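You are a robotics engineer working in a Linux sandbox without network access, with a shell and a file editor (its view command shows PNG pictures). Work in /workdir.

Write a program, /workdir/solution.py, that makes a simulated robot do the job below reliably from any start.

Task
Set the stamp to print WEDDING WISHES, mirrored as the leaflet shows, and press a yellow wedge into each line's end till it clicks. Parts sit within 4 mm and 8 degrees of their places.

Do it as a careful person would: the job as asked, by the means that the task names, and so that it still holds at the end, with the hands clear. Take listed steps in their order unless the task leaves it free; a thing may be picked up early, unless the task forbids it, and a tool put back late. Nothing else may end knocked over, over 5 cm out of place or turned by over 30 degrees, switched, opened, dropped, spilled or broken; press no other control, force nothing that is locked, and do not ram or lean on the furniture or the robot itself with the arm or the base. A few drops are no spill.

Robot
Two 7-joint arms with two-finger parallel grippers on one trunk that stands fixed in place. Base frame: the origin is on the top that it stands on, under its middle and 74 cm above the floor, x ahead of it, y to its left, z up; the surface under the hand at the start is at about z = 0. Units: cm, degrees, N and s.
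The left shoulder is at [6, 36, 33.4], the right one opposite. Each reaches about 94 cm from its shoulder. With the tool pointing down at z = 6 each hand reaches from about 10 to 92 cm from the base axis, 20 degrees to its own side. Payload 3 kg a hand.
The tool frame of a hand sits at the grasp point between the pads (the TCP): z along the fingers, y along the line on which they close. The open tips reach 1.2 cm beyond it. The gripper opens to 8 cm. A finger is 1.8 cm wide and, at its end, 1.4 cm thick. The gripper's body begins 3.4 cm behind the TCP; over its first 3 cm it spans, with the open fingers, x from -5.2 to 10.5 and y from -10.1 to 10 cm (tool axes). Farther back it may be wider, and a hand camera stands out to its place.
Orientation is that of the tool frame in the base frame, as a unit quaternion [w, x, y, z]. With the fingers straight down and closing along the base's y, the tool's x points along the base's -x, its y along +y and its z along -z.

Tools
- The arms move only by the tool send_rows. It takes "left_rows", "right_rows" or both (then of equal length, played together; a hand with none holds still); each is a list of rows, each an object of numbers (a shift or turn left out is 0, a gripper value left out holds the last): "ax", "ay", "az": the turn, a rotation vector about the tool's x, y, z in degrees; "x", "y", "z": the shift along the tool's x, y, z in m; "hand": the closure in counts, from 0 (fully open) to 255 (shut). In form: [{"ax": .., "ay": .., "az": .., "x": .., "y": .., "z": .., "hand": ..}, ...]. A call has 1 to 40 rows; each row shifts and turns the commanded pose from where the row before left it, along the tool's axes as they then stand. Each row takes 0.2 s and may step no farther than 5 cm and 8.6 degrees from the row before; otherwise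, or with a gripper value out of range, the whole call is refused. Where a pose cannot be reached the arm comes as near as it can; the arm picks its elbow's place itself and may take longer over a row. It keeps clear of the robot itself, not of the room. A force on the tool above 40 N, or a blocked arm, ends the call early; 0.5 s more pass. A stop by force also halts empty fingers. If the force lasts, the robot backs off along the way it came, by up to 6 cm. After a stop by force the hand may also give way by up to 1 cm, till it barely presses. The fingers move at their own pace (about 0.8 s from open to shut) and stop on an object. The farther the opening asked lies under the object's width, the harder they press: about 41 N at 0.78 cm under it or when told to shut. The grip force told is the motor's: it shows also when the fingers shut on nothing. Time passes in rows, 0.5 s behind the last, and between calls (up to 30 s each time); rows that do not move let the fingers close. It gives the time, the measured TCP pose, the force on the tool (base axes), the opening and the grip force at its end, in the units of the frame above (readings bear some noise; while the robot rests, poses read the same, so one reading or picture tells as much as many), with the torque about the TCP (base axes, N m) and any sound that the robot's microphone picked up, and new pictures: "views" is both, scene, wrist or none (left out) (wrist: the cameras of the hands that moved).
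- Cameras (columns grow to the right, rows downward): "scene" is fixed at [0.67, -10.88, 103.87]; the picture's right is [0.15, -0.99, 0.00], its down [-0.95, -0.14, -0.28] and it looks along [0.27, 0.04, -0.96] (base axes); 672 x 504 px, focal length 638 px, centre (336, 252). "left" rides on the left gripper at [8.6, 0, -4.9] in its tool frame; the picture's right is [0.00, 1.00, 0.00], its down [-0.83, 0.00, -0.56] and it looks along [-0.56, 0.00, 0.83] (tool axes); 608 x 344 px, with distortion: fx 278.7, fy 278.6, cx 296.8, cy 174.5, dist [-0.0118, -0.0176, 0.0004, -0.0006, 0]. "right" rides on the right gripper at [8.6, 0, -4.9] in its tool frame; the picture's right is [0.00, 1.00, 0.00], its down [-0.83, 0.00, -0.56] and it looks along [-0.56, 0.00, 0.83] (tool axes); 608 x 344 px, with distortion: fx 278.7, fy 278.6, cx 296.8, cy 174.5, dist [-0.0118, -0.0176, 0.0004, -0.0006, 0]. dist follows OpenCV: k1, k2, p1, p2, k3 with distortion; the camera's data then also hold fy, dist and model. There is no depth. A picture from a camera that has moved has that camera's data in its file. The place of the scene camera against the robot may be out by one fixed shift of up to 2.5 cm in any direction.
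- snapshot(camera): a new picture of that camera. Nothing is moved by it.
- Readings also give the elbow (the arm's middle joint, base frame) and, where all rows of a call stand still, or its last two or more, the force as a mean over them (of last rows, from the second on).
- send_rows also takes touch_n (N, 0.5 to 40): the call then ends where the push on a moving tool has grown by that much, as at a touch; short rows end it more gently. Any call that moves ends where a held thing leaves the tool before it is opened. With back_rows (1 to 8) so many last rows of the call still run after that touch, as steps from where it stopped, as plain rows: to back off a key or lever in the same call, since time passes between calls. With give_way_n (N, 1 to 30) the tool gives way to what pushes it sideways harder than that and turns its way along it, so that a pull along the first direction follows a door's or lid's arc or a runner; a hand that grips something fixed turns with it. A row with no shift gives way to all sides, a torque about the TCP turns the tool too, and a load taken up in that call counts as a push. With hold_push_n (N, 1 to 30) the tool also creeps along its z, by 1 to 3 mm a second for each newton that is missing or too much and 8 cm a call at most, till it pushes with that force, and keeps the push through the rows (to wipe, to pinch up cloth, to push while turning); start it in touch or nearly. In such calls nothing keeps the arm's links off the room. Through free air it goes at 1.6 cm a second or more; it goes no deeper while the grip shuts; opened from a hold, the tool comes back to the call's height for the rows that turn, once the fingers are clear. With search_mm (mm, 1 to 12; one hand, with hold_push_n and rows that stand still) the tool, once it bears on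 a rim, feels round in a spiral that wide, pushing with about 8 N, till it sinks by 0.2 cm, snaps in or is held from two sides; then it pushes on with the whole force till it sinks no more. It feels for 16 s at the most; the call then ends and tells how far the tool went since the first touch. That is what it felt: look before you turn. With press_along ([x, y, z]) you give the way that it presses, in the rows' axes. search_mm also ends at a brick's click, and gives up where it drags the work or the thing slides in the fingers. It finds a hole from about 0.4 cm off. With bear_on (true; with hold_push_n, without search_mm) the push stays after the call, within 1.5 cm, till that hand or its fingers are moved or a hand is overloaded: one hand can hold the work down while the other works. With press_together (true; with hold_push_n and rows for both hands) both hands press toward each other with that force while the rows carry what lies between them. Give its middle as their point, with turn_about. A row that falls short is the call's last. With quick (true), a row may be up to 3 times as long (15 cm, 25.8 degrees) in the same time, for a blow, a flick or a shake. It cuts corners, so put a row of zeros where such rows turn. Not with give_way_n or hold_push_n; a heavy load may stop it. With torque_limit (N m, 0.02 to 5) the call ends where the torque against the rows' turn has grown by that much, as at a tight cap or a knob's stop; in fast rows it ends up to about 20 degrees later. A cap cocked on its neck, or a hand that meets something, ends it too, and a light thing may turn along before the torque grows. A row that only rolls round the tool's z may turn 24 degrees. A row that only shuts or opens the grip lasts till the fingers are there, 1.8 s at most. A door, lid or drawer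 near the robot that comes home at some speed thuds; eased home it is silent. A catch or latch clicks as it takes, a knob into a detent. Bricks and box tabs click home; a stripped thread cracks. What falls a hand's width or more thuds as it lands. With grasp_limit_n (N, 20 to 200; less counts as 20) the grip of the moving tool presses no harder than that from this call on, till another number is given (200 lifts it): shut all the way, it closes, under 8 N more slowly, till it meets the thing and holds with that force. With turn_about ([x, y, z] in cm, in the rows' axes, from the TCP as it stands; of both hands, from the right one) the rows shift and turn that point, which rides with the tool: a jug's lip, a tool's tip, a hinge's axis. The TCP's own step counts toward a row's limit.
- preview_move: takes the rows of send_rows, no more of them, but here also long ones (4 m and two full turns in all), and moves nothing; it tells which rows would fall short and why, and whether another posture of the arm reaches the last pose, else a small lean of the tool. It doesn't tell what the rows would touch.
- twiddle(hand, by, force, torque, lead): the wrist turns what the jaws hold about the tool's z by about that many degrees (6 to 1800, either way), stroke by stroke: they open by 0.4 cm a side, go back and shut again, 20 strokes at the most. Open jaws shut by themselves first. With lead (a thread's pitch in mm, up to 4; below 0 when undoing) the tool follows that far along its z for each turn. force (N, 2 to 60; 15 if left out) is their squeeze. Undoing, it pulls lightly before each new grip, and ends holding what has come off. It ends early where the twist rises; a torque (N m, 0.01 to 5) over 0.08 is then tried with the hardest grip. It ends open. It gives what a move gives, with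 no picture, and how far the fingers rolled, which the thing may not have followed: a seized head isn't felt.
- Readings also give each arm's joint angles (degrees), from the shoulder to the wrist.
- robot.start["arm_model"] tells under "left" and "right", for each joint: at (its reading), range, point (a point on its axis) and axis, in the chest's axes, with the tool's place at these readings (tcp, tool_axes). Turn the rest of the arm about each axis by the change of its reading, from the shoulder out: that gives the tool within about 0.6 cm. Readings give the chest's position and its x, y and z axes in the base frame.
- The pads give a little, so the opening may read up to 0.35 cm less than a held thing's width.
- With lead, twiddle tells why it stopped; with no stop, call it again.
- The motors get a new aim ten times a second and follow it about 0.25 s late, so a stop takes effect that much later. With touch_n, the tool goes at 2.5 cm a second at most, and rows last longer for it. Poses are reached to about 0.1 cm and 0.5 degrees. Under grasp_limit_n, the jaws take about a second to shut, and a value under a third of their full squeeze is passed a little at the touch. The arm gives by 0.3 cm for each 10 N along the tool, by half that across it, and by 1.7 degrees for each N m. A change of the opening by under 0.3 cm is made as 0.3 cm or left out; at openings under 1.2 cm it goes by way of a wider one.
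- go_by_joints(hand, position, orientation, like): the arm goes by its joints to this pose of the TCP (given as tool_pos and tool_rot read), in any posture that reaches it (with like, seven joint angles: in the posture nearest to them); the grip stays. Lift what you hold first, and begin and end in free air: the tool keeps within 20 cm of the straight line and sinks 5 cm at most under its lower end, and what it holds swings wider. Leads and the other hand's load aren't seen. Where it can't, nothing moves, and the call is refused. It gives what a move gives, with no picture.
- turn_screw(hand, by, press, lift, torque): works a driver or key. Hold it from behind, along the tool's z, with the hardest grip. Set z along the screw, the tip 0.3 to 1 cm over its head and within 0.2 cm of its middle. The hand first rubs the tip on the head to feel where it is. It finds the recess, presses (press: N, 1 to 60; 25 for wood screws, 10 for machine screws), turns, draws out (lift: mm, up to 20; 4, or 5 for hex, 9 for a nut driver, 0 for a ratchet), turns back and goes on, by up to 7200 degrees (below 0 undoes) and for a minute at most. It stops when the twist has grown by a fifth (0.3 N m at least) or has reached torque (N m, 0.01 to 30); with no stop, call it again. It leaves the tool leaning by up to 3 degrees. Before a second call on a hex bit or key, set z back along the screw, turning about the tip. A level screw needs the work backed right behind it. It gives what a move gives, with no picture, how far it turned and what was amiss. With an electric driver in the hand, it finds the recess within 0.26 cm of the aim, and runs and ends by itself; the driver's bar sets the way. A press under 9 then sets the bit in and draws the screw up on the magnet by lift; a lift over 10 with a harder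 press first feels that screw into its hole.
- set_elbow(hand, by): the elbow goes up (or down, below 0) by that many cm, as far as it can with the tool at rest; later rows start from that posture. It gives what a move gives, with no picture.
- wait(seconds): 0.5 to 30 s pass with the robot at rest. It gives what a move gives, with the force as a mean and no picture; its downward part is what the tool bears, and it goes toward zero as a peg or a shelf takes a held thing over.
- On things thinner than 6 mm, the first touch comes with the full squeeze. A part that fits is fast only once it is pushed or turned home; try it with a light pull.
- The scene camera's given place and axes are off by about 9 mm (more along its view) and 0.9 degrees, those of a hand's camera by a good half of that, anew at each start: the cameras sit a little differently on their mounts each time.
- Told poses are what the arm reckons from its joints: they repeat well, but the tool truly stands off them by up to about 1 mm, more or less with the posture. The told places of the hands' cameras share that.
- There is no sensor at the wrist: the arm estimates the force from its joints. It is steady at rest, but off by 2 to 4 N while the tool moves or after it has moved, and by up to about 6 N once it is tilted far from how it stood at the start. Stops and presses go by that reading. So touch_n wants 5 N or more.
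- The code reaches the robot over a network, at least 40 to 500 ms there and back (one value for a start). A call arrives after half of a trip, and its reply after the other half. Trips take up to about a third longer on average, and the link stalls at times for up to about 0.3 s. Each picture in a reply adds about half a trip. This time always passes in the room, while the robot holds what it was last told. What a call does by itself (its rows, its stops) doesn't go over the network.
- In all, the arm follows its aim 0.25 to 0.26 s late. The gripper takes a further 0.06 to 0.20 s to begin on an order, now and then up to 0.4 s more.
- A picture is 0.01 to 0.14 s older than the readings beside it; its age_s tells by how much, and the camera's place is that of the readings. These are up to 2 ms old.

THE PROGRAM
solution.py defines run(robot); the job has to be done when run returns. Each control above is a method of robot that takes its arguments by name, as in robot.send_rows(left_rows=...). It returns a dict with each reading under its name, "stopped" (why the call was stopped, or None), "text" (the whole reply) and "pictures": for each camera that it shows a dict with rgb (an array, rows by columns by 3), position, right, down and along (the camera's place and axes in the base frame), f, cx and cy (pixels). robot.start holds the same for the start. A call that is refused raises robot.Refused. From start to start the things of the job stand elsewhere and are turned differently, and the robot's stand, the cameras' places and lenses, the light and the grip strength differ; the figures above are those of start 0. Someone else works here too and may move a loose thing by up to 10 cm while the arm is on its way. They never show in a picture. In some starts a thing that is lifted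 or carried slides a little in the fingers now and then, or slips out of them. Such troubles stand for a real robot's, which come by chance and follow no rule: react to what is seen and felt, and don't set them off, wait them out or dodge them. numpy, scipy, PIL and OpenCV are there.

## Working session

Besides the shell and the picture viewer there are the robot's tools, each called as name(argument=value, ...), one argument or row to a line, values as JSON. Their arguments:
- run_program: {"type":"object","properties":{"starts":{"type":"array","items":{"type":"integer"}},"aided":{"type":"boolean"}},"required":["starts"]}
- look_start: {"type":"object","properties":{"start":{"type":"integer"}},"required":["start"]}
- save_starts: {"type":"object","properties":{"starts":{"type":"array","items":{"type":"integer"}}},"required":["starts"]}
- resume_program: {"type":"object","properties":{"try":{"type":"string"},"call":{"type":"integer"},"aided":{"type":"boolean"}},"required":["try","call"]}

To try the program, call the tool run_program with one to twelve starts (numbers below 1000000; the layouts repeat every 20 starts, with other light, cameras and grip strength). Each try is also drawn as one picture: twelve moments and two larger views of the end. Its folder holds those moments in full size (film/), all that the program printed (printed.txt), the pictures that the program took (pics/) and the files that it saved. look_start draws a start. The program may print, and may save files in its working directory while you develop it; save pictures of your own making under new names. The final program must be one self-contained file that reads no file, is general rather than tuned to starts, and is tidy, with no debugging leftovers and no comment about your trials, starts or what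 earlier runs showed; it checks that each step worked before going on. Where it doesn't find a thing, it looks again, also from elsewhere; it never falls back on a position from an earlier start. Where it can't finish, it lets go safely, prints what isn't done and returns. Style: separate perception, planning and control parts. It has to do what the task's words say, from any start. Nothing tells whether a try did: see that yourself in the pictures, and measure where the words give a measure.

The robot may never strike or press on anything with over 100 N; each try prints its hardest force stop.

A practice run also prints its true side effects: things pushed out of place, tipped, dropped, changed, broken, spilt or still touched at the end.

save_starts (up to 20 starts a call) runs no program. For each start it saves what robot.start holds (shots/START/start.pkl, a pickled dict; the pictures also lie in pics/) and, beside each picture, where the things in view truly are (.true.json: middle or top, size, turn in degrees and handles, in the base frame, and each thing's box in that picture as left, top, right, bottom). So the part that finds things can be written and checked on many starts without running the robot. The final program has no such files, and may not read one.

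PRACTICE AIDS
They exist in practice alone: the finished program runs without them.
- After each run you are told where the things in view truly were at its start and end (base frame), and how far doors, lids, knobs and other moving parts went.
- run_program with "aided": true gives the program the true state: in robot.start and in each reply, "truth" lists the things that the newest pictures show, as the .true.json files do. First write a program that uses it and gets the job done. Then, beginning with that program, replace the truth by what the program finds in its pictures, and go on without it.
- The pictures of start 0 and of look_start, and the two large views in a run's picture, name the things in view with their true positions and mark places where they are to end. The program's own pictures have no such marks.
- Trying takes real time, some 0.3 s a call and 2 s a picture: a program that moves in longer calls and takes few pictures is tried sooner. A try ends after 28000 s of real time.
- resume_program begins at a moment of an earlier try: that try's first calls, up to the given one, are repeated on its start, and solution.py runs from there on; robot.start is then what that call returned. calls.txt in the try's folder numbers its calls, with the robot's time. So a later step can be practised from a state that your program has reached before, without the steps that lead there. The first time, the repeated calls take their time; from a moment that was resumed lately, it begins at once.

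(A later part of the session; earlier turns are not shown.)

```bash
cd /workdir; cat src/70_hand.py src/10_basics.py
```

```text
# =====================================================================================
# Control
# =====================================================================================

TOUCH_FORCE = 8
LEG_LENGTH, LEG_TURN = 22, 130  # a way is gone in legs, with the elbow set right after each


class Trouble(Exception):
    """A step didn't work; the job goes on from the state that it left."""


class Hand:
    """Moves one hand, and keeps track of its commanded pose (aim) and of what it holds."""

    def __init__(self, robot, arm):
        self.robot, self.arm, self.name = robot, arm, arm.name
        self.lens = Lens(robot.start["pictures"][self.name])
        self.held = None  # a Part in the tool frame
        self.clicks = 0  # how many catches it has heard take, less those that let go again
        self.read(robot.start)
        self.aim = self.tool

    def read(self, reply):
        w, x, y, z = reply[f"{self.name}_tool_rot"]
        turn = Rotation.from_quat([x, y, z, w]).as_rotvec(degrees=True)
        self.told = pose(reply[f"{self.name}_tool_pos"], turn)
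        self.opening = reply[f"{self.name}_opening"]
        self.push = reply[f"{self.name}_wrist_force"][2]
        heard = str(reply.get("heard"))
        self.clicks += ("snap" in heard or "click" in heard) - ("pop" in heard)
        self.reply = reply

    @property
    def tool(self):
        return shifted(self.told, -self.lens.floor * UP)

    @property
    def stance(self):
        return self.arm.stance_of(self.tool)

    def digest(self, reply, aim):
        """Takes in the reply to a move toward this aim. Gives whether a touch ended the move."""
        self.read(reply)
        stopped, short = self.reply["stopped"], "out of reach" in self.reply["text"]
        touched = bool(stopped) and "row's line" in stopped
        if touched:
            line = unit((aim - self.aim)[:3, 3])
            self.aim = shifted(self.aim, line * (line @ (self.tool - self.aim)[:3, 3]))
        else:
            self.aim = self.tool if stopped or short else aim
        if self.held is not None and self.opening < width_of(self.held) - 0.6:
            lost, self.held = self.held, None
            raise Trouble(f"the {lost.kind} slipped out of the {self.name} hand")
        if not touched and (stopped or short and effort(self.stance, self.arm.stance_of(aim)) > 1.5):
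            raise Trouble(stopped or f"the {self.name} arm fell short")
        return touched

    def rows(self, poses):
        steps = [inverse(a) @ b for a, b in zip([self.aim, *poses], poses)]
        values = [map(float, [*step[:3, 3] / 100, *turn_of(step)]) for step in steps]
        return [dict(zip(("x", "y", "z", "ax", "ay", "az"), row)) for row in values]

    def send(self, poses, opening=None, **options):
        """Takes the aim through these poses, a row each. Gives whether a touch ended that early."""
        for first in range(0, len(poses), 40):
            batch = poses[first:first + 40]
            rows = self.rows(batch)
            if opening is not None:
                rows[0]["hand"] = int(np.clip(round((8 - opening) * 255 / 8), 0, 255))
            try:
                reply = self.robot.send_rows(**{f"{self.name}_rows": rows}, **options)
            except self.robot.Refused as refusal:
                raise Trouble(f"the {self.name} arm refused to move: {refusal}") from refusal
            if self.digest(reply, batch[-1]):
                return True
        return False

    def view(self):
        """Takes a picture with the hand at rest."""
        self.send([self.aim], views="wrist")
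        view = View(self.reply["pictures"][self.name], self.lens, self.told, self.opening)
        if self.held is not None:
            view.held = corners(self.held.pose, self.held.size + 0.3)
        return view

    def travel(self, stances, opening=None):
        """Goes through free air along these corners."""
        step = 4.0 if self.held is None else 3.0
        for corner in stances:
            for end in stances_between(self.stance, corner, LEG_LENGTH, LEG_TURN):
                path = stances_between(self.arm.stance_of(self.aim), end, step, 7.0)
                self.send(tool_poses(path), opening)
                self.raise_elbow()

    def raise_elbow(self):
        """Brings the elbow back up when the arm has let it swivel aside."""
        joints = list(self.reply[f"{self.name}_joint angles"])
        if abs(joints[2]) > 20:
            wrist = self.arm.posture(self.stance)[1]
            joints[0], joints[2] = float(-self.arm.side * self.arm.azimuth(wrist)), 0.0
            x, y, z, w = Rotation.from_matrix(self.aim[:3, :3]).as_quat().tolist()
            position = (self.aim[:3, 3] + self.lens.floor * UP).tolist()
            with suppress(self.robot.Refused):  # then the elbow has to be where it is
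                self.digest(self.robot.go_by_joints(hand=self.name, position=position,
                                                    orientation=[w, x, y, z], like=joints), self.aim)

    def can_travel(self, stances):
        """Whether the robot itself finds every pose along these corners in reach."""
        path = [self.stance]
        for corner in stances:
            path += list(stances_between(path[-1], corner, 20, 40))
        try:
            reply = self.robot.preview_move(**{f"{self.name}_rows": self.rows(tool_poses(path[1:41]))})
        except self.robot.Refused:
            return False
        return "fall short" not in reply["text"]

    def glide(self, aim, step, **options):
        """Takes the aim straight to a pose. Gives whether a touch ended that early."""
        change = inverse(self.aim) @ aim
        shift, turn = change[:3, 3], turn_of(change)
        count = int(np.ceil(max(1, np.linalg.norm(shift) / step, np.linalg.norm(turn) / 5)))
        shares = np.arange(1, count + 1) / count
        return self.send([self.aim @ pose(shift * share, turn * share) for share in shares], **options)

    def steer(self, target, step=1.5):
        """Moves the aim by as much as the tool stands off the target."""
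        self.glide(target @ inverse(self.tool) @ self.aim, step)

    def rise(self, height):
        """Goes straight up to this height, if it is lower."""
        if height > self.aim[2, 3] + 0.05:
            self.glide(shifted(self.aim, UP * (height - self.aim[2, 3])), 1.2)

    def sink(self, height):
        """Goes straight down to this height, or till it touches. Gives how far above it ends."""
        self.glide(shifted(self.aim, UP * (height - self.tool[2, 3])), 0.4, touch_n=TOUCH_FORCE)
        return self.tool[2, 3] - height

    def grip(self):
        self.send([self.aim], opening=0, grasp_limit_n=50)

    def release(self, opening):
        self.held = None
        self.send([self.aim], opening=opening)


"""Sets the greeting stamp to WEDDING WISHES and locks both lines with their wedges.

Units are cm, degrees, N and s. A pose is a 4 x 4 matrix in the robot's base frame.
The file has four parts: geometry, perception, planning and control.
"""
import itertools
from collections import Counter
from contextlib import suppress
from dataclasses import dataclass
from functools import cached_property

import cv2
import numpy as np
from scipy.optimize import least_squares
from scipy.spatial.transform import Rotation

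# =====================================================================================
# Geometry: poses and the shapes of the things
# =====================================================================================

UP = np.array([0.0, 0.0, 1.0])
CORNER_SIGNS = np.array(list(itertools.product((-1.0, 1.0), repeat=3)))

# Holder frame: origin under its middle, x toward the lines' first letters, y toward the top line.
HOLDER_SIZE = np.array([17.03, 8.83, 2.7])
GROOVE_WIDTH = 2.28
GROOVE_FLOOR = 1.8
LINES = (("WEDDING", 2.055, 14.05), ("WISHES", -2.055, 12.23))  # word, groove's y and length

# Part frame: origin in its middle, x along the line, y toward the letter's top, z out of the type.
WEDGE = "wedge"
BLOCK_SIZE = np.array([1.8, 2.2, 2.2])
WEDGE_SIZE = np.array([1.2, 2.2, 1.8])
RELIEF = 0.18  # the red type stands this far proud of the wood
TRAY_SIZE = np.array([26.2, 26.2, 99.0])
TRAY_FLOOR = 0.4
TRAY_RIM = 1.2
CLOTH_HEIGHT, CLOTH_SLOPE = 4.0, 0.8


def pose(position=(0, 0, 0), turn=(0, 0, 0)):
    """The pose with this position and this rotation vector."""
    result = np.eye(4)
    result[:3, :3] = cv2.Rodrigues(np.radians(np.asarray(turn, float)))[0]
    result[:3, 3] = position
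    return result


def flat_pose(position, yaw):
    return pose(position, (0, 0, yaw))


def shifted(frame, shift):
    """The frame moved along the base's axes."""
    return pose(shift) @ frame


def inverse(frame):
    result = np.eye(4)
    result[:3, :3] = frame[:3, :3].T
    result[:3, 3] = -frame[:3, :3].T @ frame[:3, 3]
    return result


def transform(frame, points):
    return np.asarray(points, float) @ frame[:3, :3].T + frame[:3, 3]


def turn_of(frame):
    return Rotation.from_matrix(frame[:3, :3]).as_rotvec(degrees=True)


def yaw_of(frame):
    return np.degrees(np.arctan2(frame[1, 0], frame[0, 0]))


def lean_of(frame):
    """The angle between the frame's z and the vertical."""
    return np.degrees(np.arccos(np.clip(frame[2, 2], -1, 1)))


def tilt_of(frame):
    """The angle between the vertical and the nearest of the frame's axes."""
    return np.degrees(np.arccos(min(np.abs(frame[2, :3]).max(), 1)))


def wrap(angle):
    return (angle + 180.0) % 360.0 - 180.0


def heading(angle):
    return np.array([np.cos(np.radians(angle)), np.sin(np.radians(angle)), 0.0])


def unit(vectors):
    return vectors / np.maximum(np.linalg.norm(vectors, axis=-1, keepdims=True), 1e-9)


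def gap(a, b):
    """The level distance between two poses."""
    return float(np.linalg.norm(a[:2, 3] - b[:2, 3]))


def lattice(low, high, spacing):
    axes = [np.linspace(a, b, int(np.ceil(abs(b - a) / spacing)) + 1) for a, b in zip(low, high)]
    return np.array(list(itertools.product(*axes)))


def size_of(kind):
    return WEDGE_SIZE if kind == WEDGE else BLOCK_SIZE


def corners(frame, size):
    return transform(frame, CORNER_SIGNS * size / 2)


def box_distance(points, frame, size):
    """Distances of points from a box, below zero inside it."""
    beyond = np.abs(transform(inverse(frame), points)) - size / 2
    return np.linalg.norm(np.maximum(beyond, 0), axis=-1) + np.minimum(beyond.max(-1), 0)


def rod_distance(points, start, end):
    """Distances of points from the line between two ends."""
    run = np.subtract(end, start)
    share = np.clip((points - start) @ run / (run @ run), 0, 1)
    return np.linalg.norm(points - start - share[..., None] * run, axis=-1)


def squared(frame, direction):
    """The frame turned in its place, as little as brings one of its axes along the direction."""
    axes = np.vstack([frame[:3, :3].T, -frame[:3, :3].T])
    axis = axes[np.argmax(axes @ direction)]
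    turn = unit(np.cross(axis, direction)) * np.degrees(np.arccos(min(axis @ direction, 1.0)))
    return pose(frame[:3, 3], turn) @ pose(turn=turn_of(frame))


def settled(frame, size, level):
    """Where a box comes to rest on this level, when it drops onto its lowest face."""
    frame = squared(frame, UP)
    return shifted(frame, UP * (level - corners(frame, size)[:, 2].min()))


def finger_corners(opening, side):
    """The corners of one finger in the tool frame, as two convex pieces."""
    sections = ((1.2, 0.9, 0.0, 1.4), (-0.9, 0.95, 0.0, 1.6), (-3.4, 1.1, 1.0, 2.8))
    rings = [[(x, side * (opening / 2 + y), z) for x in (-half, half) for y in (inner, outer)]
             for z, half, inner, outer in sections]
    return [np.array(rings[0] + rings[1]), np.array(rings[1] + rings[2])]


@dataclass(eq=False)
class Part:
    """A letter block or a wedge. A block that hides its type goes by a letter that is missing."""
    kind: str
    pose: np.ndarray
    score: float = 0.0

    @property
    def size(self):
        return size_of(self.kind)

    @property
    def upright(self):
        return lean_of(self.pose) < 8

    def carried_by(self, frame):
        """This part, given in a frame, as seen from outside of that frame."""
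        return Part(self.kind, frame @ self.pose, self.score)


def list_slots():
    """The parts as they are to sit in the holder's frame, in the order of the job."""
    letters, wedges = [], []
    for word, y, length in LINES:
        for k, letter in enumerate(word):
            x = length / 2 - (k + 0.5) * BLOCK_SIZE[0]
            letters.append(Part(letter, pose((x, y, GROOVE_FLOOR + BLOCK_SIZE[2] / 2))))
        wedges.append(Part(WEDGE, pose((-len(word) * BLOCK_SIZE[0] / 2, y, GROOVE_FLOOR + WEDGE_SIZE[2] / 2))))
    return letters + wedges


SLOTS = list_slots()
```

```bash
cd /workdir; cat src/50_scene.py src/55_find.py; cat dev/debug_tail.py; cat dev/drop_tail.py; cat dev/build.sh
```

```text
# ---- What the hands have to keep clear of ----

@dataclass
class Leaflet:
    """Its frame lies in the middle of its foot, with x pointing away from the robot."""
    frame: np.ndarray
    width: float = 42.0
    HEIGHT = 26.5
    LEAN = 26.8

    def distance(self, points):
        """Distances from the leaflet and the space under it."""
        x, y, z = np.moveaxis(transform(inverse(self.frame), points), -1, 0)
        front = z * np.sin(np.radians(self.LEAN)) - x * np.cos(np.radians(self.LEAN))
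        return np.maximum(np.maximum(front, np.abs(y) - self.width / 2), z - self.HEIGHT)


def find_leaflet(views):
    """Finds the line where the table's wood gives way to the leaflet's white foot, or None."""
    plan = Plan((34, -64), (68, 64), 0.2, 4)
    votes, count = 0, 0
    for view in views:
        image, seen = plan.draw(view, view.rgb + 10)
        red, green, blue = cv2.split(image + 1e-3)
        warmth = (red - blue) / (red + blue)
        white = (np.abs(warmth) < 0.13) & (np.abs(1 - (red + blue) / (2 * green)) < 0.07)
        foot = white & (np.roll(warmth, 5, 1) > warmth + 0.06)
        seen &= np.roll(seen, 5, 1)
        foot = cv2.dilate((foot & seen).astype(np.uint8), np.ones((1, 5), np.uint8))
        votes, count = votes + np.where(foot, 1.0, -0.3) * seen, count + seen
    votes = (votes / np.maximum(count, 1)).astype(np.float32)
    best, frame = 12.0 * plan.scale, None
    across = np.arange(-21 * plan.scale, 21 * plan.scale + 1)
    for yaw in range(-20, 21):
        kernel = np.zeros((len(across), 65), np.float32)
        kernel[np.arange(len(across)), 32 - np.round(across * np.tan(np.radians(yaw))).astype(int)] = 1
        scores = cv2.filter2D(votes, -1, kernel, borderType=cv2.BORDER_CONSTANT)
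        if scores.max() > best:
            best = scores.max()
            frame = flat_pose(plan.points[scores >= 0.97 * best].mean(0) - [0.5, 0, 0.2], yaw)
    return None if frame is None else Leaflet(frame)


def find_trays(views):
    """The poses of the blue and the green tray, as far as they show."""
    def blue(view):
        return (view.rgb[..., 2] > 1.1 * view.rgb[..., 1]).astype(np.float32)

    def light_green(view):
        red, green, blue = cv2.split(view.rgb)
        return ((green > 1.08 * red) & (green > 1.08 * blue) & (red > 0.8 * blue)).astype(np.float32)

    plan = Plan((2, -70), (66, 70), TRAY_RIM, 2)
    fits = [find_rectangle(plan, plan.blend(views, colour)[0], TRAY_SIZE[:2], np.arange(-44, 46, 2))
            for colour in (blue, light_green)]
    return [frame for frame, contrast in fits if contrast > 0.35]


def find_cloths(views, plan, leaflet):
    """Where on the plan a chequered napkin or a yellow rag lies."""
    def gaudy(view):
        return ((view.redness > 0.3) | (view.yellowness > 0.33)).astype(np.float32)

    marked = (plan.blend(views, gaudy)[0] > 0.4) & (leaflet.distance(plan.points * [1, 1, 0]) > 1)
    disc = [cv2.getStructuringElement(cv2.MORPH_ELLIPSE, (int(cm * plan.scale) | 1,) * 2) for cm in (2.5, 6, 1.5)]
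    joined = cv2.morphologyEx(marked.astype(np.uint8), cv2.MORPH_CLOSE, disc[0])
    _, labels = cv2.connectedComponents(joined)
    broad = np.unique(labels[cv2.erode(joined, disc[1], borderValue=0) > 0])
    return cv2.dilate(np.isin(labels, broad).astype(np.uint8), disc[2]) > 0


class Scene:
    """What is known of the table. Loose parts are in the base frame, seated ones in the holder's."""

    def __init__(self):
        self.leaflet = Leaflet(flat_pose((45, 0, 0), 0), 80)  # a wide berth till it has been seen
        self.holder = None
        self.loose, self.seated = [], {}
        self.plan = Plan((0, -80), (70, 80), 2.0, 4)
        self.levels = np.zeros(self.plan.points.shape[:2], np.float32)  # what a part would stand on
        self.heights = self.levels.copy()  # with the trays' rims and the cloths

    def map_table(self, views):
        self.levels[:], self.heights[:] = 0, 0
        for tray in find_trays(views):
            depth = box_distance(self.plan.points, tray, TRAY_SIZE)
            self.levels[depth < 0] = self.heights[depth < 0] = TRAY_FLOOR
            self.heights[(depth > -1.3) & (depth < 0.6)] = TRAY_RIM
        cloths = find_cloths(views, self.plan, self.leaflet).astype(np.uint8)
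        inside = cv2.distanceTransform(cloths, cv2.DIST_L2, 5) / self.plan.scale
        self.heights = np.maximum(self.heights, np.minimum(CLOTH_SLOPE * inside, CLOTH_HEIGHT))

    def look_up(self, grid, points):
        cells = np.rint((points[..., :2] - self.plan.low) * self.plan.scale).astype(int)
        return grid[cells[..., 1].clip(0, grid.shape[0] - 1), cells[..., 0].clip(0, grid.shape[1] - 1)]

    def from_holder(self, points):
        """Level distances from the holder's outline."""
        if self.holder is None:
            return np.full(np.shape(points)[:-1], np.inf)
        return box_distance(points, self.holder, HOLDER_SIZE * [1, 1, 99])

    def height_at(self, points):
        return np.maximum(self.look_up(self.heights, points), HOLDER_SIZE[2] * (self.from_holder(points) < 0.2))

    def level_at(self, points):
        """The height of the table or the tray."""
        return self.look_up(self.levels, points)

    def on_holder(self, part):
        return self.from_holder(part.pose[:3, 3]) < 1.0

    def may_hold_part(self, point):
        return self.leaflet.distance(point * [1, 1, 0]) > 0.5 and self.look_up(self.heights, point) < TRAY_RIM + 0.1

    def add(self, part):
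        """Takes in a loose part, in place of any that was thought to be there."""
        self.loose = [known for known in self.loose if gap(known.pose, part.pose) > 1.5] + [part]

    def missing(self):
        """The kinds of the parts whose places aren't known."""
        known = Counter(part.kind for part in self.loose + list(self.seated.values()))
        return list((Counter(slot.kind for slot in SLOTS) - known).elements())

    def wedges(self):
        """The slots that hold their wedges."""
        return [slot for slot in self.seated if slot.kind == WEDGE]

    def parts(self):
        """All known parts, in the base frame."""
        return self.loose + [part.carried_by(self.holder) for part in self.seated.values()]


# ---- Finding the parts ----

LEVEL_FREEDOM = (1, 1, 0, 0, 0, 20)


def face_colour(view, frame, size):
    """The mean colour of the middle of a box's upper face."""
    points = transform(frame, CORNER_SIGNS * size * 0.22) * [1, 1, 0]
    top = corners(frame, size)[:, 2].max()
    return sample(view.rgb, view.project(points + top * UP)).mean(0)


def is_yellow(colour):
    red, green, blue = colour
    return blue < 0.64 * green and 0.97 * green < red < 1.45 * green


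def letter_at(view, spot, solids=()):
    """The upright block whose type lies about at this point."""
    guesses = guess_letters(view, pose(spot))
    fits = [fit_part([view], letter, frame, LEVEL_FREEDOM, solids)
            for score, letter, frame in guesses[:2] if score > max(0.6, guesses[0][0] - 0.12)]
    return max((part for part in fits if part.score > 0.92), key=lambda part: part.score, default=None)


def refine_wedge(view, guess, spread=LEVEL_FREEDOM, solids=()):
    """Fits a wedge by its colour, then by its edges. Gives None where that is no wedge."""
    rough = fit_part([view], WEDGE, guess, LEVEL_FREEDOM, solids)
    fine = fit_box([view], WEDGE, rough.pose, spread, solids, reaches=(3, 2.5, 2))
    fits = rough.score > 0.7 and fine.score > (0.45 if rough.score > 0.97 else 0.65)
    if fits and is_yellow(face_colour(view, fine.pose, WEDGE_SIZE)):
        return Part(WEDGE, fine.pose, (rough.score + fine.score) / 2)
    return None


def wedge_at(view, spot, solids=()):
    """The upright wedge whose middle lies about at this point."""
    patch = Patch(view, WEDGE, pose(spot), solids)
    if not patch.usable:
        return None
    score, yaw = max((patch.score(flat_pose(spot, yaw)), yaw) for yaw in range(0, 180, 15))
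    return refine_wedge(view, flat_pose(spot, yaw), solids=solids) if score > 0.5 else None


def upright_parts(view, scene):
    """The loose upright parts that one view shows on the table and the trays."""
    found = []
    searches = ((letter_at, np.clip(view.redness - 0.22, 0, 0.3), 0.008, BLOCK_SIZE[2] - RELIEF / 2),
                (wedge_at, np.clip(view.yellowness - 0.2, 0, 0.1), 0.012, WEDGE_SIZE[2] / 2))
    for identify, excess, least, rise in searches:
        for spot in colour_spots(view, excess, rise + TRAY_FLOOR / 2, least):
            clear = all(np.linalg.norm(part.pose[:2, 3] - spot[:2]) > 2 for part in found)
            if clear and scene.may_hold_part(spot) and scene.from_holder(spot) > 0.5:
                part = identify(view, view.toward(spot, rise + scene.level_at(spot)))
                found += [part] if part else []
    return found


def merge_sightings(parts):
    """Keeps the best of the sightings at each place."""
    merged = []
    for part in sorted(parts, key=lambda part: (part.kind == WEDGE, -part.score)):
        if all(gap(part.pose, other.pose) > 1.5 for other in merged):
            merged.append(part)
    return merged


def locate_loose(view, part, scene):
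    """Measures anew a loose part that should be near where it was. Gives None if it isn't."""
    solids = [corners(other.pose, other.size) for other in scene.parts() if gap(other.pose, part.pose) > 1.5]
    if not part.upright or scene.on_holder(part):
        found = fit_box([view], part.kind, part.pose, (0.3, 0.3, 0, 0, 0, 5), solids)
        return found if found.score > 0.4 else None
    level = flat_pose(part.pose[:3, 3], yaw_of(part.pose))
    if part.kind == WEDGE:
        found = refine_wedge(view, level, solids=solids)
    else:
        found = letter_at(view, level[:3, 3] + UP * (BLOCK_SIZE[2] - RELIEF) / 2, solids)
    if found is None or found.kind != part.kind:
        return None
    if part.kind in REVERSIBLE and found.pose[:3, 0] @ part.pose[:3, 0] < 0:
        found.pose = found.pose @ flat_pose((0, 0, 0), 180)
    return found if found.pose[:3, 0] @ part.pose[:3, 0] > np.cos(np.radians(20)) else None


def locate_held(view, part):
    """Measures how a part that is held upright lies in the fingers. Gives it in the tool frame,
    or None. Its shift across the line of sight shows best; a large one is a slide downward."""
    guess, sight = view.tool @ part.pose, view.tool @ pose(turn=(0, -52, 0))
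    across, along = sight[:3, 0], sight[:3, 2]
    fit = max((fit_part([view], part.kind, shifted(guess, shift * across), (0.3, 0.05, 0, 0, 0, 0), held=True, axes=sight)
               for shift in (0, 0.3, -0.3, 0.6)), key=lambda fit: fit.score)
    shift = (fit.pose - guess)[:3, 3] @ across
    if shift > 0.2:
        fit = fit_part([view], part.kind, shifted(fit.pose, 0.6 * shift * along), (0.3, 0.05, 0.02, 0, 2, 0), held=True, axes=sight)
    good = fit.score > (0.7 if part.kind == WEDGE else 0.86) and abs(shift) < 0.65
    return fit.carried_by(inverse(view.tool)) if good else None


def locate_seated(view, slot, holder):
    """Measures the part that should sit in a slot. Gives it in the holder's frame, or None."""
    guess = holder @ slot.pose
    if slot.kind == WEDGE:
        return slot if is_yellow(face_colour(view, guess, WEDGE_SIZE)) else None
    fit = fit_part([view], slot.kind, guess, (0.4, 0.05, 0.02, 1, 1, 2), axes=holder).carried_by(inverse(holder))
    off = inverse(slot.pose) @ fit.pose
    return fit if fit.score > 0.88 and np.abs(off[:3, 3]).max() < 0.7 and lean_of(off) < 6 else None




# ---- DEV ONLY ----
import pickle, time, traceback, functools
_LOG = open("log.txt", "w"); _VIEWS = []; _ST = {}
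def _log(*a): print(*a, file=_LOG, flush=True)
_print = print
def _f(x):
    if isinstance(x, Part): return f"{x.kind}{np.round(x.pose[:3,3],2).tolist()} turn{np.round(turn_of(x.pose),1).tolist()} s{x.score:.2f}"
    if isinstance(x, np.ndarray): return str(np.round(x[:3, 3], 2).tolist()) + f" yaw {yaw_of(x):.1f} lean {lean_of(x):.1f}" if x.shape == (4, 4) else str(np.round(x, 2).tolist())
    if isinstance(x, (float, np.floating)): return f"{x:.2f}"
    if isinstance(x, (list, tuple)): return "(" + ", ".join(map(_f, x)) + ")"
    if isinstance(x, Hand): return x.name
    if isinstance(x, View): return f"view{getattr(x, 'n', '')}"
    if isinstance(x, Move): return f"{x.space.arm.name} {_f(x.part)} {_f(x.take)} > {_f(x.put)} seats={x.seats}"
    if isinstance(x, (Job, Scene)): return ""
    return str(x)
class _Robot:
    def __init__(s, r): s.r = r; s.start = r.start; s.Refused = r.Refused; s.n = 0
    def __getattr__(s, name):
        def call(**k):
            out = getattr(s.r, name)(**k); s.n += 1
            if out.get("truth"): _ST["truth"] = out["truth"]
            if name == "send_rows":
                h = "left" if "left_rows" in k else "right"; hand = [x for x in _ST["job"].hands.values() if x.name == h][0]
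                w, x, y, z = out[h + "_tool_rot"]; st = hand.arm.stance_of(pose(out[h + "_tool_pos"], Rotation.from_quat([x, y, z, w]).as_rotvec(degrees=True)))
                de = np.linalg.norm(hand.arm.posture(st)[0] - out[h + "_elbow"])
                _log(f"      #{s.n} t{out['time']} {h[0]} {len(k[h+'_rows'])}r {_f(st)} o{out[h+'_opening']} F{out[h+'_wrist_force']} j{np.round(out[h+'_joint angles']).astype(int).tolist()} de{de:.0f}", out.get("heard") or "", out["stopped"] or "", "SHORT " + str([l for l in out["text"].split("\n") if "reach" in l]) if "reach" in out["text"] else "")
            elif name == "go_by_joints": _log(f"      #{s.n} joints", np.round(out[k["hand"]+'_joint angles']).astype(int).tolist(), out["stopped"] or "")
            elif name != "preview_move" or "short" in out["text"]: _log(f"      #{s.n}", name, out["text"][:300])
            return out
        return call
def _trace(owner, name, enter=False):
    fn = owner[name] if isinstance(owner, dict) else owner.__dict__.get(name)
    if fn is None: return
    static = isinstance(fn, staticmethod); fn = fn.__func__ if static else fn
    @functools.wraps(fn)
    def wrapped(*a, **k):
        if enter: _log(">", name, *[_f(x) for x in a[:4]])
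        t = time.process_time(); out = fn(*a, **k)
        if out is not None or not enter: _log("  =", name, _f(a[0]) if isinstance(a[0], (View, list)) else "", _f(out), f"[{time.process_time()-t:.1f}s]")
        return out
    if isinstance(owner, dict): owner[name] = wrapped
    else: setattr(owner, name, staticmethod(wrapped) if static else wrapped)
_view = Hand.view
def _v(self):
    v = _view(self); v.n = len(_VIEWS); job = _ST["job"]; sc = job.scene
    pic = dict(self.reply["pictures"][self.name]); pic["rgb"] = cv2.imencode(".png", pic["rgb"])[1]
    pk = lambda p: None if p is None else (p.kind, p.pose.copy(), p.score)
    _VIEWS.append(dict(hand=self.name, pic=pic, told=self.told, opening=self.opening, held=pk(self.held), corr=self.lens.correction.copy(), floor=self.lens.floor,
        holder=sc.holder, leaflet=sc.leaflet.frame, loose=[pk(p) for p in sc.loose], seated={SLOTS.index(k): pk(p) for k, p in sc.seated.items()}, truth=self.reply.get("truth"), call=self.robot.n))
    _log(f"    view{v.n} {self.name} held", _f(self.held))
    return v
Hand.view = _v
for _n in ("take", "seat", "set_down", "insert", "press", "calibrate", "search", "find_holder_again", "inspect", "examine_spots", "examine", "press_with_tips"): _trace(Job, _n, True)
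for _n in ("choose", "track_holder"): _trace(Job, _n)
for _n in ("locate_loose", "locate_held", "locate_seated", "calibrate", "find_holder", "merge_sightings", "identify_stray"):
    if _n in globals(): _trace(globals(), _n)
_init = Job.__init__
def _i(self, robot): _ST["job"] = self; _init(self, robot)
Job.__init__ = _i
_run = run
def print(*a, **k):
    if not str(a[0]).startswith("Trying again: the D isn"): _print(*a, **k)
    if "file" not in k: _print("!!", *a, file=_LOG, flush=True)
def run(robot):
    t = time.time()
    try: _run(_Robot(robot))
    except Exception: print(traceback.format_exc()[-1500:])
    sc = _ST["job"].scene
    pickle.dump(dict(views=_VIEWS, truth=robot.start.get("truth"), levels=(sc.levels * 10).round().astype(np.uint8), heights=(sc.heights * 10).round().astype(np.uint8)), open("views.pkl", "wb"))
    print(f"seated {len(sc.seated)} views {len(_VIEWS)} real {time.time()-t:.0f}s")

def _drop(job, rng, kind, where, low):
    sc=job.scene
    try:
        move=[m for p in sc.loose if p.kind==kind and p.upright for m in itertools.islice(job.planner.shifts(p),1)][0]
        job.use(move.space.arm); job.take(move); hand=job.hand
        for _ in range(300):
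            if where=="h": p=transform(sc.holder,(rng.uniform(-7,5),rng.uniform(-3,3),0))
            else: p=np.array([rng.uniform(25,42),rng.uniform(-35,35),0])
            if where!="h" and sc.from_holder(p)<3: continue
            st=hand.arm.unwound([*p[:2],rng.uniform(7.5,8.5),rng.uniform(0,360),np.clip(move.take[4]+rng.choice([0,15] if low else [-25,35,45]),-25,60)])
            if job.space.freedom(st)[0]>1 and job.space.route(hand.stance,st): break
        job.go(st); hand.release(5); _log("DROP",kind,where,_f(p))
    except Exception as e: print(kind,repr(e)); job.free_hand()
def _run(robot):
    job=Job(robot)
    try:
        job.leave_start(); job.explore(); h=job.scene.holder[:2,3]
        plain=job.scene.missing() or any(np.linalg.norm(h-q)<.6 for q in PLAIN)
        rng=np.random.default_rng(int(abs(h[0])*1000))
        when=[] if plain else [int(k) for k in rng.choice(13,NDROP,replace=False)]+[13+int(rng.integers(2))]
        for k,slot in enumerate(SLOTS):
            if k in when: _drop(job,rng,slot.kind,"h" if rng.random()<.5 else "t",rng.random()<.4)
            job.fill(slot)
    except (Trouble, Unfinished) as reason: print(f"Stopping: {reason}")
    job.withdraw()
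#!/bin/bash
cd /workdir && cat src/[0-9]*.py > solution.py && { [ "$1" = final ] || cat dev/debug_tail.py >> solution.py; } && python3 -c "import ast;ast.parse(open('/workdir/solution.py').read())" && wc -l solution.py
```

```bash
cd /workdir; cat src/57_strays.py; cat dev/t61.py dev/t32.py dev/sub.py
```

```text
# ---- Parts that have toppled, or lie where they fell ----

QUARTER_TURNS = Rotation.create_group("O")


def part_colour(view, wedge):
    """One where the view has a wedge's yellow, or else a block's light wood or red type."""
    _, green, blue = cv2.split(view.rgb)
    wood = (view.redness > 0.035) & (green - blue > 0.05 * (green + blue + 20)) & (view.yellowness < 0.33)
    return (view.yellowness > 0.27 if wedge else wood | (view.redness > 0.3)).astype(np.float32)


def enclosure(image, seen):
    """For each cell of a plan, how strong the weakest of the edges are that lie 4 to 14 cells round it."""
    valid = cv2.erode(seen.astype(np.float32), np.ones((7, 7)))[..., None]
    slopes = [cv2.Sobel(cv2.GaussianBlur(image, (0, 0), 1.0), -1, *order, scale=0.25) * valid
              for order in ((1, 0), (0, 1))]
    strengths = []
    for x, y, _ in map(heading, range(0, 360, 30)):
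        ray = cv2.line(np.zeros((31, 31), np.uint8), *[(round(15 + r * x), round(15 + r * y)) for r in (4, 14)], 1)
        strengths.append(cv2.dilate(np.linalg.norm(x * slopes[0] + y * slopes[1], axis=-1), ray, borderValue=0))
    return np.sort(strengths, 0)[:3].mean(0)


def stray_spots(view, scene, wedge):
    """Places where a view shows a small patch of a part's colour that has edges all round it and
    belongs to no known thing, as (contrast, point)."""
    plan = Plan(view.eye - 28, view.eye + 28, 2.0, 8)
    unknown = view.free_mask([corners(part.pose, part.size + 0.2) for part in scene.parts()], 1)
    unknown *= (pinkness(view) < 0.055) | (cv2.dilate(view.redness, np.ones((7, 7))) > 0.3)
    inside = cv2.blur(plan.draw(view, part_colour(view, wedge) * unknown)[0], (7, 7)) > 0.85
    by_cloth = cv2.dilate(scene.look_up(scene.heights, plan.points), np.ones((41, 41))) > TRAY_RIM + 0.1
    contrast = enclosure(*plan.draw(view, np.log(view.rgb + 25))) * inside * np.where(by_cloth, 0.3, 1)
    contrast = cv2.GaussianBlur(contrast, (0, 0), 2.0)
    peaks = (contrast == cv2.dilate(contrast, np.ones((25, 25)))) & (contrast > 0.05)
    return [(strength, spot) for strength, spot in zip(contrast[peaks], plan.points[peaks])
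            if scene.may_hold_part(spot) and scene.leaflet.distance(np.linspace(spot, view.eye, 30)).min() > 0]


def edge_tensor(view):
    """For each pixel the squared slopes of the colours (xx, xy, yy); zero where the sight isn't free."""
    image = cv2.GaussianBlur(np.log(view.rgb + 25), (0, 0), 1.0)
    dx, dy = (cv2.Sobel(image, -1, *order, scale=0.125) for order in ((1, 0), (0, 1)))
    tensor = np.dstack([(a * b).sum(-1) for a, b in ((dx, dx), (dx, dy), (dy, dy))])
    tensor /= tensor[..., :1] + tensor[..., 2:] + 0.03 ** 2
    return cv2.GaussianBlur(tensor * view.free_mask()[..., None], (0, 0), 1.5)


def box_support(view, tensor, size, middles, turns):
    """For each of many poses of a box, how well the picture's edges run along those of the box."""
    sides = np.array([np.roll((0, a, b), k) for k in range(3) for a in (-1, 1) for b in (-1, 1)])
    axes = turns.as_matrix().transpose(0, 2, 1)
    eye = np.einsum("nij,nj->ni", axes, view.eye - middles)
    shows = (sides * eye[:, None] > size / 2 + 1.0).any(-1)
    ends = [view.project(middles[:, None] + (sides + end * (sides == 0)) * size / 2 @ axes) for end in (-0.6, 0.6)]
    x, y = np.moveaxis(unit(ends[1] - ends[0]), -1, 0)
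    xx, xy, yy = np.moveaxis(sample(tensor, np.linspace(*ends, 3)).mean(0), -1, 0)
    return (((y * y - x * x) * (xx - yy) - 4 * x * y * xy) * shows).sum(1) / np.maximum(shows.sum(1), 6)


def seek_box(views, size, spot, heights, others):
    """The pose at which a box fits the views best, with its middle between two heights, near the
    first view's line of sight to a spot, and outside the other parts. Poses are drawn by lot,
    and the best of them are improved by random steps."""
    lots = np.random.default_rng(0)
    tensors = [edge_tensor(view) for view in views]

    def support(middles, turns):
        clash = sum(box_distance(middles, other.pose, other.size) < size.min() / 2 - 0.25 for other in others)
        return sum(box_support(view, tensor, size, middles, turns) for view, tensor in zip(views, tensors)) - 10 * clash

    middles = views[0].toward(spot, lots.uniform(*heights, (16000, 1))) + lots.normal(0, (0.55, 0.55, 0), (16000, 3))
    resting = Rotation.from_rotvec(lots.uniform(0, 7, (6000, 1)) * UP) * QUARTER_TURNS[lots.integers(24, size=6000)]
    turns = Rotation.concatenate([resting, Rotation.random(10000, lots)])
    best = np.argsort(-support(middles, turns))[:80]
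    for step in np.geomspace(0.2, 0.04, 8):
        noise = lots.normal(0, step, (len(best), 25, 6)) * (np.arange(25) > 0)[:, None]
        middles = middles[best.repeat(25)] + noise[..., :3].reshape(-1, 3)
        turns = Rotation.from_rotvec(0.8 * noise[..., 3:].reshape(-1, 3)) * turns[best.repeat(25)]
        scores = support(middles, turns).reshape(-1, 25)
        best = 25 * np.arange(len(best)) + scores.argmax(1)
    return pose(middles[scores.argmax()], turns[scores.argmax()].as_rotvec(degrees=True))


def share_of(views, feature, points, solids):
    """The mean of a feature at those of the points that the views show; None if they show few."""
    values = []
    for view in views:
        pixels, free = view.project(points), view.free_mask(view.before(points.mean(0), solids))
        values += list(sample(feature(view), pixels)[sample(free, pixels) > 0.99])
    return np.mean(values) if len(values) > len(points) / 2 else None


def type_evidence(views, frame, solids):
    """1 if the views show red type on the block's upper face, -1 if they show bare wood, else 0."""
    face = transform(frame, lattice((-0.55, -0.8, BLOCK_SIZE[2] / 2), (0.55, 0.8, BLOCK_SIZE[2] / 2), 0.1))
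    facing = [view for view in views if unit(view.eye - face[0]) @ frame[:3, 2] > 0.3]
    share = share_of(facing, lambda view: (view.redness > 0.24).astype(np.float32), face, solids)
    return 0 if share is None else np.sign(share - 0.1)


def identify_stray(views, kind, spot, scene):
    """Fits a part of this kind, lying any way up, to the view that showed a spot and to views
    from all round it. Gives None where that is no such part."""
    solids = [corners(part.pose, part.size) for part in scene.parts()]
    relief = (kind != WEDGE) * RELIEF * UP
    heights = (0.5, 5.5 if scene.from_holder(spot) < 2 else 2.3)
    body = seek_box(views, size_of(kind) - relief, spot, heights, scene.parts())
    turns = [pose(turn=turn.as_rotvec(degrees=True)) for turn in QUARTER_TURNS if turn.apply((1, 0, 0)).sum() > 0]
    fits = [fit_box(views, kind, body @ turn @ pose(relief / 2), (0.3, 0.3, 0.3, 8, 8, 8), solids) for turn in turns]
    part = max(fits, key=lambda fit: fit.score - min(tilt_of(fit.pose), 6) / 60
               + (kind != WEDGE and type_evidence(views, fit.pose, solids) / 3))
    core = transform(part.pose, lattice(-0.3 * part.size, 0.3 * part.size, 0.4))
    coloured = share_of(views, lambda view: part_colour(view, kind == WEDGE), core, solids)
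    if part.score < 0.45 or not coloured or coloured < 0.78:
        return None
    return Part(kind, squared(part.pose, UP), part.score) if tilt_of(part.pose) < 4 else part
from t32 import *
import copy,os
def scenes():
    out={}
    for f in sorted(glob.glob('/workdir/runs/0[12][0189]_start*/views.pkl')):
        run=f.split('/')[-2]
        if run[:3] not in ('018','019','020','021'): continue
        lay=int(run.split('start')[1])%20
        d=pickle.load(open(f,'rb'))
        if 'levels' not in d: continue
        rs=[r for r in d['views'] if len(r['loose'])==15]
        if rs:
            r=rs[0];out[lay]=dict(r=dict(holder=r['holder'],leaflet=r['leaflet'],loose=r['loose'],seated={}),levels=d['levels'],heights=d['heights'])
    return out
if not os.path.exists('/workdir/tmp/scenes.pkl'): pickle.dump(scenes(),open('/workdir/tmp/scenes.pkl','wb'))
SC=pickle.load(open('/workdir/tmp/scenes.pkl','rb'))
def make(lay):
    s=SC[lay];return scene_of(types.SimpleNamespace(r=copy.deepcopy(s['r'])),s)
def ok_place(sc,part,xy,yaw,gapmin=3.3):
    p=np.array([*xy,0.])
    ring=p+lattice((-1.2,-1.2,0),(1.2,1.2,0),0.6)@flat_pose((0,0,0),yaw)[:3,:3].T
    lv=sc.level_at(p)
    if np.abs(sc.height_at(ring)-lv).max()>0.1: return None
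    if sc.from_holder(p)<2.5 or sc.leaflet.distance(p)<2.5 or np.hypot(p[0]-6,abs(p[1])-36)<13 or np.hypot(p[0]-6,p[1])<10 or p[0]<17: return None
    if any(o is not part and np.linalg.norm(o.pose[:2,3]-xy)<gapmin for o in sc.loose): return None
    return flat_pose([*xy,lv+part.size[2]/2],yaw)
def simulate(sc,verbose=False):
    P=planner(sc);st={s.arm:s.arm.park for s in P.spaces};n=0
    for slot in SLOTS:
        for count in range(20):
            best=None
            for m in itertools.islice(P.moves(slot),12):
                sp=m.space;a,b=sp.above(m.take),sp.above(m.put)
                if sp.route(st[sp.arm],a) and sp.route(a,b): best=m;break
            if best is None: return f'no move for {slot.kind} '+str([(p.pose[:3,3].round(1).tolist(),round(yaw_of(p.pose))) for p in sc.loose if p.kind==slot.kind]),n
            m=best;n+=1
            if verbose: print('  ',m.space.arm.name,m.part.kind,m.take.round(1),m.put.round(1),m.seats)
            st={s.arm:s.arm.park for s in P.spaces};st[m.space.arm]=m.space.above(m.put)
            sc.loose.remove(m.part)
            if m.seats: sc.seated[slot]=slot;break
            pt=m.held.carried_by(tool_poses(m.put));sc.add(Part(pt.kind,settled(pt.pose,pt.size,sc.level_at(m.put[:3]))))
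        else: return f'loop for {slot.kind} '+str([(p.pose[:3,3].round(1).tolist(),round(yaw_of(p.pose))) for p in sc.loose if p.kind==slot.kind]),n
    return None,n
def variant(seed,mode):
    rng=np.random.default_rng(seed);lay=sorted(SC)[seed%len(SC)];sc=make(lay)
    for p in sc.loose: p.pose=shifted(p.pose,[*rng.normal(0,.08,2),0])
    movers=rng.permutation(len(sc.loose))[:{'one':1,'many':8,'none':0}[mode]]
    for k in movers:
        part=sc.loose[k]
        if not part.upright: continue
        for _ in range(100):
            xy=part.pose[:2,3]+heading(rng.uniform(0,360))[:2]*rng.uniform(4,10)
            q=ok_place(sc,part,xy,yaw_of(part.pose)+(rng.uniform(-30,30) if mode=='one' else rng.uniform(0,360)))
            if q is not None: part.pose=q;break
    if mode=='many': sc.holder=flat_pose(sc.holder[:3,3],rng.uniform(0,360))
    return lay,sc
if __name__=='__main__':
    print(sorted(SC));mode=sys.argv[1]
    for seed in range(int(sys.argv[2]),int(sys.argv[3])):
        lay,sc=variant(seed,mode);t=time.time();H=sc.holder;why,n=simulate(sc,len(sys.argv)>4)
        if why or n>30: print(seed,'lay',lay,why,n,f'{time.time()-t:.0f}s','holder',H[:2,3].round(1),round(yaw_of(H)),flush=True)
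from rv import *
def planner(sc):
    l,r=Arm('left'),Arm('right');sp=[Space(sc,a,o,o.park) for a,o in ((r,l),(l,r))];return Planner(sc,sp)
if __name__=='__main__':
  for run,k in (('012_start4','S'),('012_start5','I'),('012_start19','S')):
    V,d=load_views(run);sc=scene_of(V[-1],d);P=planner(sc)
    part=[p for p in sc.loose if p.kind==k][0];print(run,part.pose[:3,3],yaw_of(part.pose),[(p.kind) for p in sc.loose])
    level=corners(part.pose,part.size)[:,2].min();yaw=yaw_of(part.pose)
    for sp in P.spaces:
        st=sp.arm.unwound([(*part.pose[:2,3],level+h,yaw+q,p) for h in (1.95,2.5) for p in PITCHES for q in (0,90,180,270)])
        e=sp.reach(st)
        for s,x in zip(st,e):
            if x>-1 and s[4] in (0,15,30): print('  ',sp.arm.name,s[2:].round(1),round(x,1),sp.clearance(s,width_of(held_at(s,part))+FINGER_PLAY,[part]).round(2))
  V,d=load_views('012_start19');v=V[44]
  tile([v.raw[130:344,170:430],V[45].raw[130:344,170:430]],'/workdir/tmp/g.png',2,2.3)
def sub(p,a,b):
    p='/workdir/'+p;s=open(p).read();assert s.count(a)==1,(p,s.count(a),a);open(p,'w').write(s.replace(a,b))
def between(p,a,b,new):
    p='/workdir/'+p;s=open(p).read();i=s.index(a);j=len(s) if b is None else s.index(b,i+1);open(p,'w').write(s[:i]+new+s[j:])
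```

```bash
cd /workdir; ls runs | tail -40; ls runs/020_start$(ls runs | grep ^020 | head -1 | sed 's/.*start//'); grep -rl "SKIP PRESS" --include=*.py . | head; f=$(grep -l "SKIP PRESS" runs/020*/log.txt | head -1); grep -n -B8 -A22 "SKIP PRESS" $f | cut -c1-220 | head -60
```

```text
019_start222
019_start223
019_start224
019_start225
019_start227
019_start228
020_start116
020_start221
020_start222
020_start224
020_start225
020_start227
020_start228
020_start229
020_start230
020_start231
020_start232
020_start327
021_start400
021_start401
021_start402
021_start403
021_start404
021_start405
021_start406
021_start407
021_start412
021_start413
021_start416
021_start419
022_start101
022_start102
022_start103
022_start112
022_start113
022_start114
022_start115
022_start117
022_start119
022_start407
calls.txt
film
film.png
log.txt
pics
printed.txt
solution.py
views.pkl
./runs/020_start327/solution.py
./runs/020_start232/solution.py
./runs/020_start227/solution.py
./runs/020_start224/solution.py
./runs/020_start228/solution.py
./runs/020_start230/solution.py
./runs/020_start231/solution.py
./runs/020_start221/solution.py
./runs/020_start222/solution.py
./runs/020_start225/solution.py
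1063-    view106 left held wedge[0.42, -0.0, 1.48] turn[180.0, -0.0, 0.0] s0.00
1064-  = track_holder  True [0.0s]
1065-  = locate_held view106 wedge[0.41, 0.02, 1.48] turn[-180.0, 0.0, -0.0] s0.92 [0.1s]
1066-> insert  wedge[-6.3, 2.06, 2.7] turn[0.0, 0.0, 0.0] s0.00 0.70
1067-      #783 t1205.7 l 2r [37.98, -14.29, 7.1, -70.78, -0.32] o2.14 F[-0.2, 0.1, 1.7] j[52, 32, 6, 117, -6, 32, -10] de2   
1068-      #784 t1207.4 l 5r [37.95, -14.34, 5.29, -70.78, -0.32] o2.14 F[-0.4, 0.4, 1.3] j[52, 34, 6, 116, -6, 30, -9] de2   
1069-      #785 t1208.7 l 3r [37.79, -13.71, 5.34, -70.3, 0.13] o2.14 F[0.5, 0.2, 0.2] j[52, 33, 5, 117, -6, 30, -9] de2   
1070-      #786 t1210.0 l 3r [37.79, -13.7, 4.25, -70.3, 0.13] o2.14 F[-0.4, 0.2, 1.8] j[52, 35, 5, 117, -6, 29, -8] de2   
1071:SKIP PRESS
1072-      #787 t1211.1 l 1r [37.78, -13.69, 4.24, -70.3, 0.13] o2.74 F[-0.3, 0.3, 0.7] j[52, 35, 5, 117, -6, 29, -8] de2   
1073-      #788 t1212.5 l 4r [37.78, -13.63, 8.72, -70.3, 0.13] o2.74 F[-0.5, -0.8, -1.1] j[51, 29, 6, 118, -6, 33, -9] de2   
1074-      #789 t1213.4 l 1r [37.79, -13.65, 8.72, -70.3, 0.13] o2.74 F[-0.6, -0.8, -1.0] j[51, 29, 6, 118, -6, 33, -9] de2   
1075-    view107 left held None
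1076-  = track_holder  True [0.0s]
1077-  = locate_seated view107 wedge[-6.3, 2.06, 2.7] turn[0.0, 0.0, 0.0] s0.00 [0.0s]
1078-> press_with_tips  wedge[-6.3, 2.06, 2.7] turn[0.0, 0.0, 0.0] s0.00
1079-      #790 t1214.9 l 1r [37.8, -13.79, 9.27, -70.3, 0.13] o0.0 F[-0.2, -0.3, -1.2] j[51, 28, 6, 118, -6, 34, -9] de2   
1080-      #791 t1216.2 l 3r [37.83, -13.71, 6.24, -70.3, -0.16] o0.0 F[-0.3, -0.6, 0.9] j[51, 32, 6, 118, -6, 30, -9] de2   
1081-      #792 t1218.0 l 4r [37.85, -13.73, 4.99, -70.3, -0.16] o0.0 F[-0.2, 0.4, 1.3] j[51, 34, 6, 117, -6, 29, -9] de2  stopped in row 4 (left hand): the force on the tool changed by as much as was asked; the commande
1082-> press  5.06
1083-      #793 t1219.2 l 2r [37.86, -13.75, 4.98, -70.3, -0.16] o0.0 F[-0.7, 1.5, 4.9] j[51, 34, 6, 117, -6, 29, -9] de2   
1084-      #794 t1220.3 l 2r [37.85, -13.75, 4.97, -70.3, -0.16] o0.0 F[0.0, 2.9, 9.0] j[51, 34, 6, 117, -6, 29, -8] de2   
1085-      #795 t1221.2 l 1r [37.87, -13.77, 4.95, -70.37, -0.07] o0.0 F[-2.6, 4.8, 14.0] j[51, 34, 6, 117, -6, 29, -9] de2   
1086-      #796 t1222.3 l 2r [37.85, -13.77, 4.83, -70.3, -0.16] o0.0 F[-1.9, 6.4, 17.4] j[51, 34, 6, 117, -7, 29, -8] de2 snap  
1087-      #797 t1223.2 l 1r [37.86, -13.78, 4.83, -70.3, -0.16] o0.0 F[-2.4, 7.6, 21.2] j[51, 34, 6, 117, -7, 29, -8] de2   
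1088-      #798 t1224.0 l 1r [37.85, -13.78, 4.84, -70.3, -0.25] o0.0 F[1.1, 0.3, 7.2] j[51, 34, 6, 117, -7, 29, -8] de2   
1089-      #799 t1225.5 l 4r [37.76, -13.67, 9.12, -70.3, -0.23] o0.0 F[0.0, -0.9, -2.3] j[50, 28, 7, 119, -6, 33, -9] de2   
1090-      #800 t1227.2 l 5r [35.83, 3.77, 16.27, -42.56, -0.47] o0.0 F[0.0, -0.4, -0.6] j[45, -1, 3, 149, 0, 32, 5] de0   
1091-      #801 t1228.9 l 5r [33.83, 21.13, 23.47, -14.95, -0.36] o0.0 F[0.5, -0.6, -0.8] j[32, -35, -5, 167, -4, 47, 16] de1   
1092-      #802 t1230.6 l 5r [31.84, 38.58, 30.72, 12.52, -0.09] o0.0 F[0.9, -0.7, -0.7] j[9, -58, -14, 167, -12, 70, 18] de7   
1093-      #803 t1232.3 l 5r [29.86, 55.91, 37.89, 40.24, -0.03] o0.0 F[-0.2, -1.7, -0.3] j[-8, -51, -25, 151, -19, 78, 20] de14   
--
1114-    view109 right held wedge[-0.41, 0.0, 1.47] turn[0.0, 180.0, 0.0] s0.00
1115-  = track_holder  True [0.0s]
1116-  = locate_held view109 wedge[-0.42, 0.01, 1.46] turn[0.0, 180.0, -0.0] s0.97 [0.1s]
1117-> insert  wedge[-5.4, -2.06, 2.7] turn[0.0, 0.0, 0.0] s0.00 0.70
1118-      #820 t1256.0 r 1r [41.66, -11.99, 7.34, 108.96, -0.03] o2.1 F[0.4, -1.7, -0.8] j[24, 13, 9, 150, -7, 17, -70] de1   
1119-      #821 t1257.7 r 5r [41.66, -12.04, 5.52, 108.96, -0.03] o2.1 F[-0.8, -2.3, -0.5] j[25, 16, 8, 149, -8, 14, -69] de2   
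1120-      #822 t1258.9 r 3r [41.37, -11.33, 5.53, 109.54, 0.21] o2.1 F[0.5, -2.1, -1.9] j[26, 17, 7, 149, -9, 14, -68] de2   
1121-      #823 t1260.2 r 3r [41.39, -11.4, 4.48, 109.38, 0.21] o2.1 F[-0.1, -0.9, -1.0] j[27, 18, 6, 149, -10, 13, -67] de2   
1122:SKIP PRESS
1123-      #824 t1261.3 r 1r [41.39, -11.4, 4.46, 109.38, 0.21] o2.7 F[-0.1, -0.7, -0.9] j[27, 18, 6, 149, -10, 13, -67] de2   
1124-      #825 t1262.8 r 4r [41.32, -11.38, 8.96, 109.38, 0.21] o2.7 F[1.1, -0.6, -2.6] j[24, 10, 10, 150, -6, 19, -70] de1   
1125-      #826 t1263.7 r 1r [41.34, -11.38, 8.93, 109.38, 0.21] o2.7 F[1.1, -0.6, -2.6] j[24, 10, 10, 150, -6, 19, -70] de1   
1126-    view110 right held None
1127-  = track_holder  True [0.0s]
1128-  = locate_seated view110 wedge[-5.4, -2.06, 2.7] turn[0.0, 0.0, 0.0] s0.00 [0.0s]
1129-> press_with_tips  wedge[-5.4, -2.06, 2.7] turn[0.0, 0.0, 0.0] s0.00
1130-      #827 t1265.2 r 1r [41.43, -11.5, 9.44, 109.38, -0.03] o0.0 F[-0.2, -1.1, -3.6] j[23, 9, 11, 150, -5, 21, -71] de1   
1131-      #828 t1266.3 r 2r [41.47, -11.49, 6.46, 109.54, -0.03] o0.0 F[0.5, -1.1, -1.2] j[24, 15, 9, 149, -8, 16, -69] de2   
1132-      #829 t1268.1 r 4r [41.46, -11.53, 4.99, 109.38, -0.03] o0.0 F[1.2, -1.0, 1.6] j[25, 18, 8, 149, -10, 14, -68] de2  stopped in row 4 (right hand): the force on the tool changed by as much as was asked; the comm
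1133-> press  4.83
1134-      #830 t1269.2 r 2r [41.48, -11.52, 4.98, 109.38, -0.03] o0.0 F[0.3, -1.6, 5.7] j[25, 18, 8, 149, -10, 14, -68] de2   
1135-      #831 t1270.3 r 2r [41.53, -11.48, 4.98, 109.54, -0.03] o0.0 F[-0.9, -2.7, 11.3] j[25, 18, 8, 149, -10, 14, -68] de2   
1136-      #832 t1271.2 r 1r [41.51, -11.53, 4.86, 109.38, 0.0] o0.0 F[-1.0, -4.8, 14.9] j[25, 18, 8, 149, -10, 14, -68] de2 snap  
1137-      #833 t1272.3 r 2r [41.53, -11.53, 4.86, 109.54, -0.09] o0.0 F[-4.6, -4.4, 20.4] j[25, 18, 8, 149, -10, 14, -68] de2   
1138-      #834 t1273.3 r 2r [41.53, -11.52, 4.86, 109.38, -0.16] o0.0 F[-3.2, -5.7, 25.1] j[25, 18, 8, 149, -10, 14, -68] de2   
1139-      #835 t1274.2 r 1r [41.53, -11.52, 4.87, 109.38, 0.0] o0.0 F[2.1, -2.2, 6.3] j[25, 18, 8, 149, -10, 14, -68] de2   
1140-      #836 t1275.9 r 5r [41.39, -11.56, 9.48, 109.38, 0.0] o0.0 F[1.0, -0.8, -2.2] j[22, 9, 11, 150, -5, 20, -71] de1   
1141-      #837 t1278.3 r 8r [37.56, -26.38, 19.04, 59.49, -0.16] o0.0 F[0.6, 1.7, -1.5] j[12, -24, 6, 168, 4, 36, -46] de1   
```

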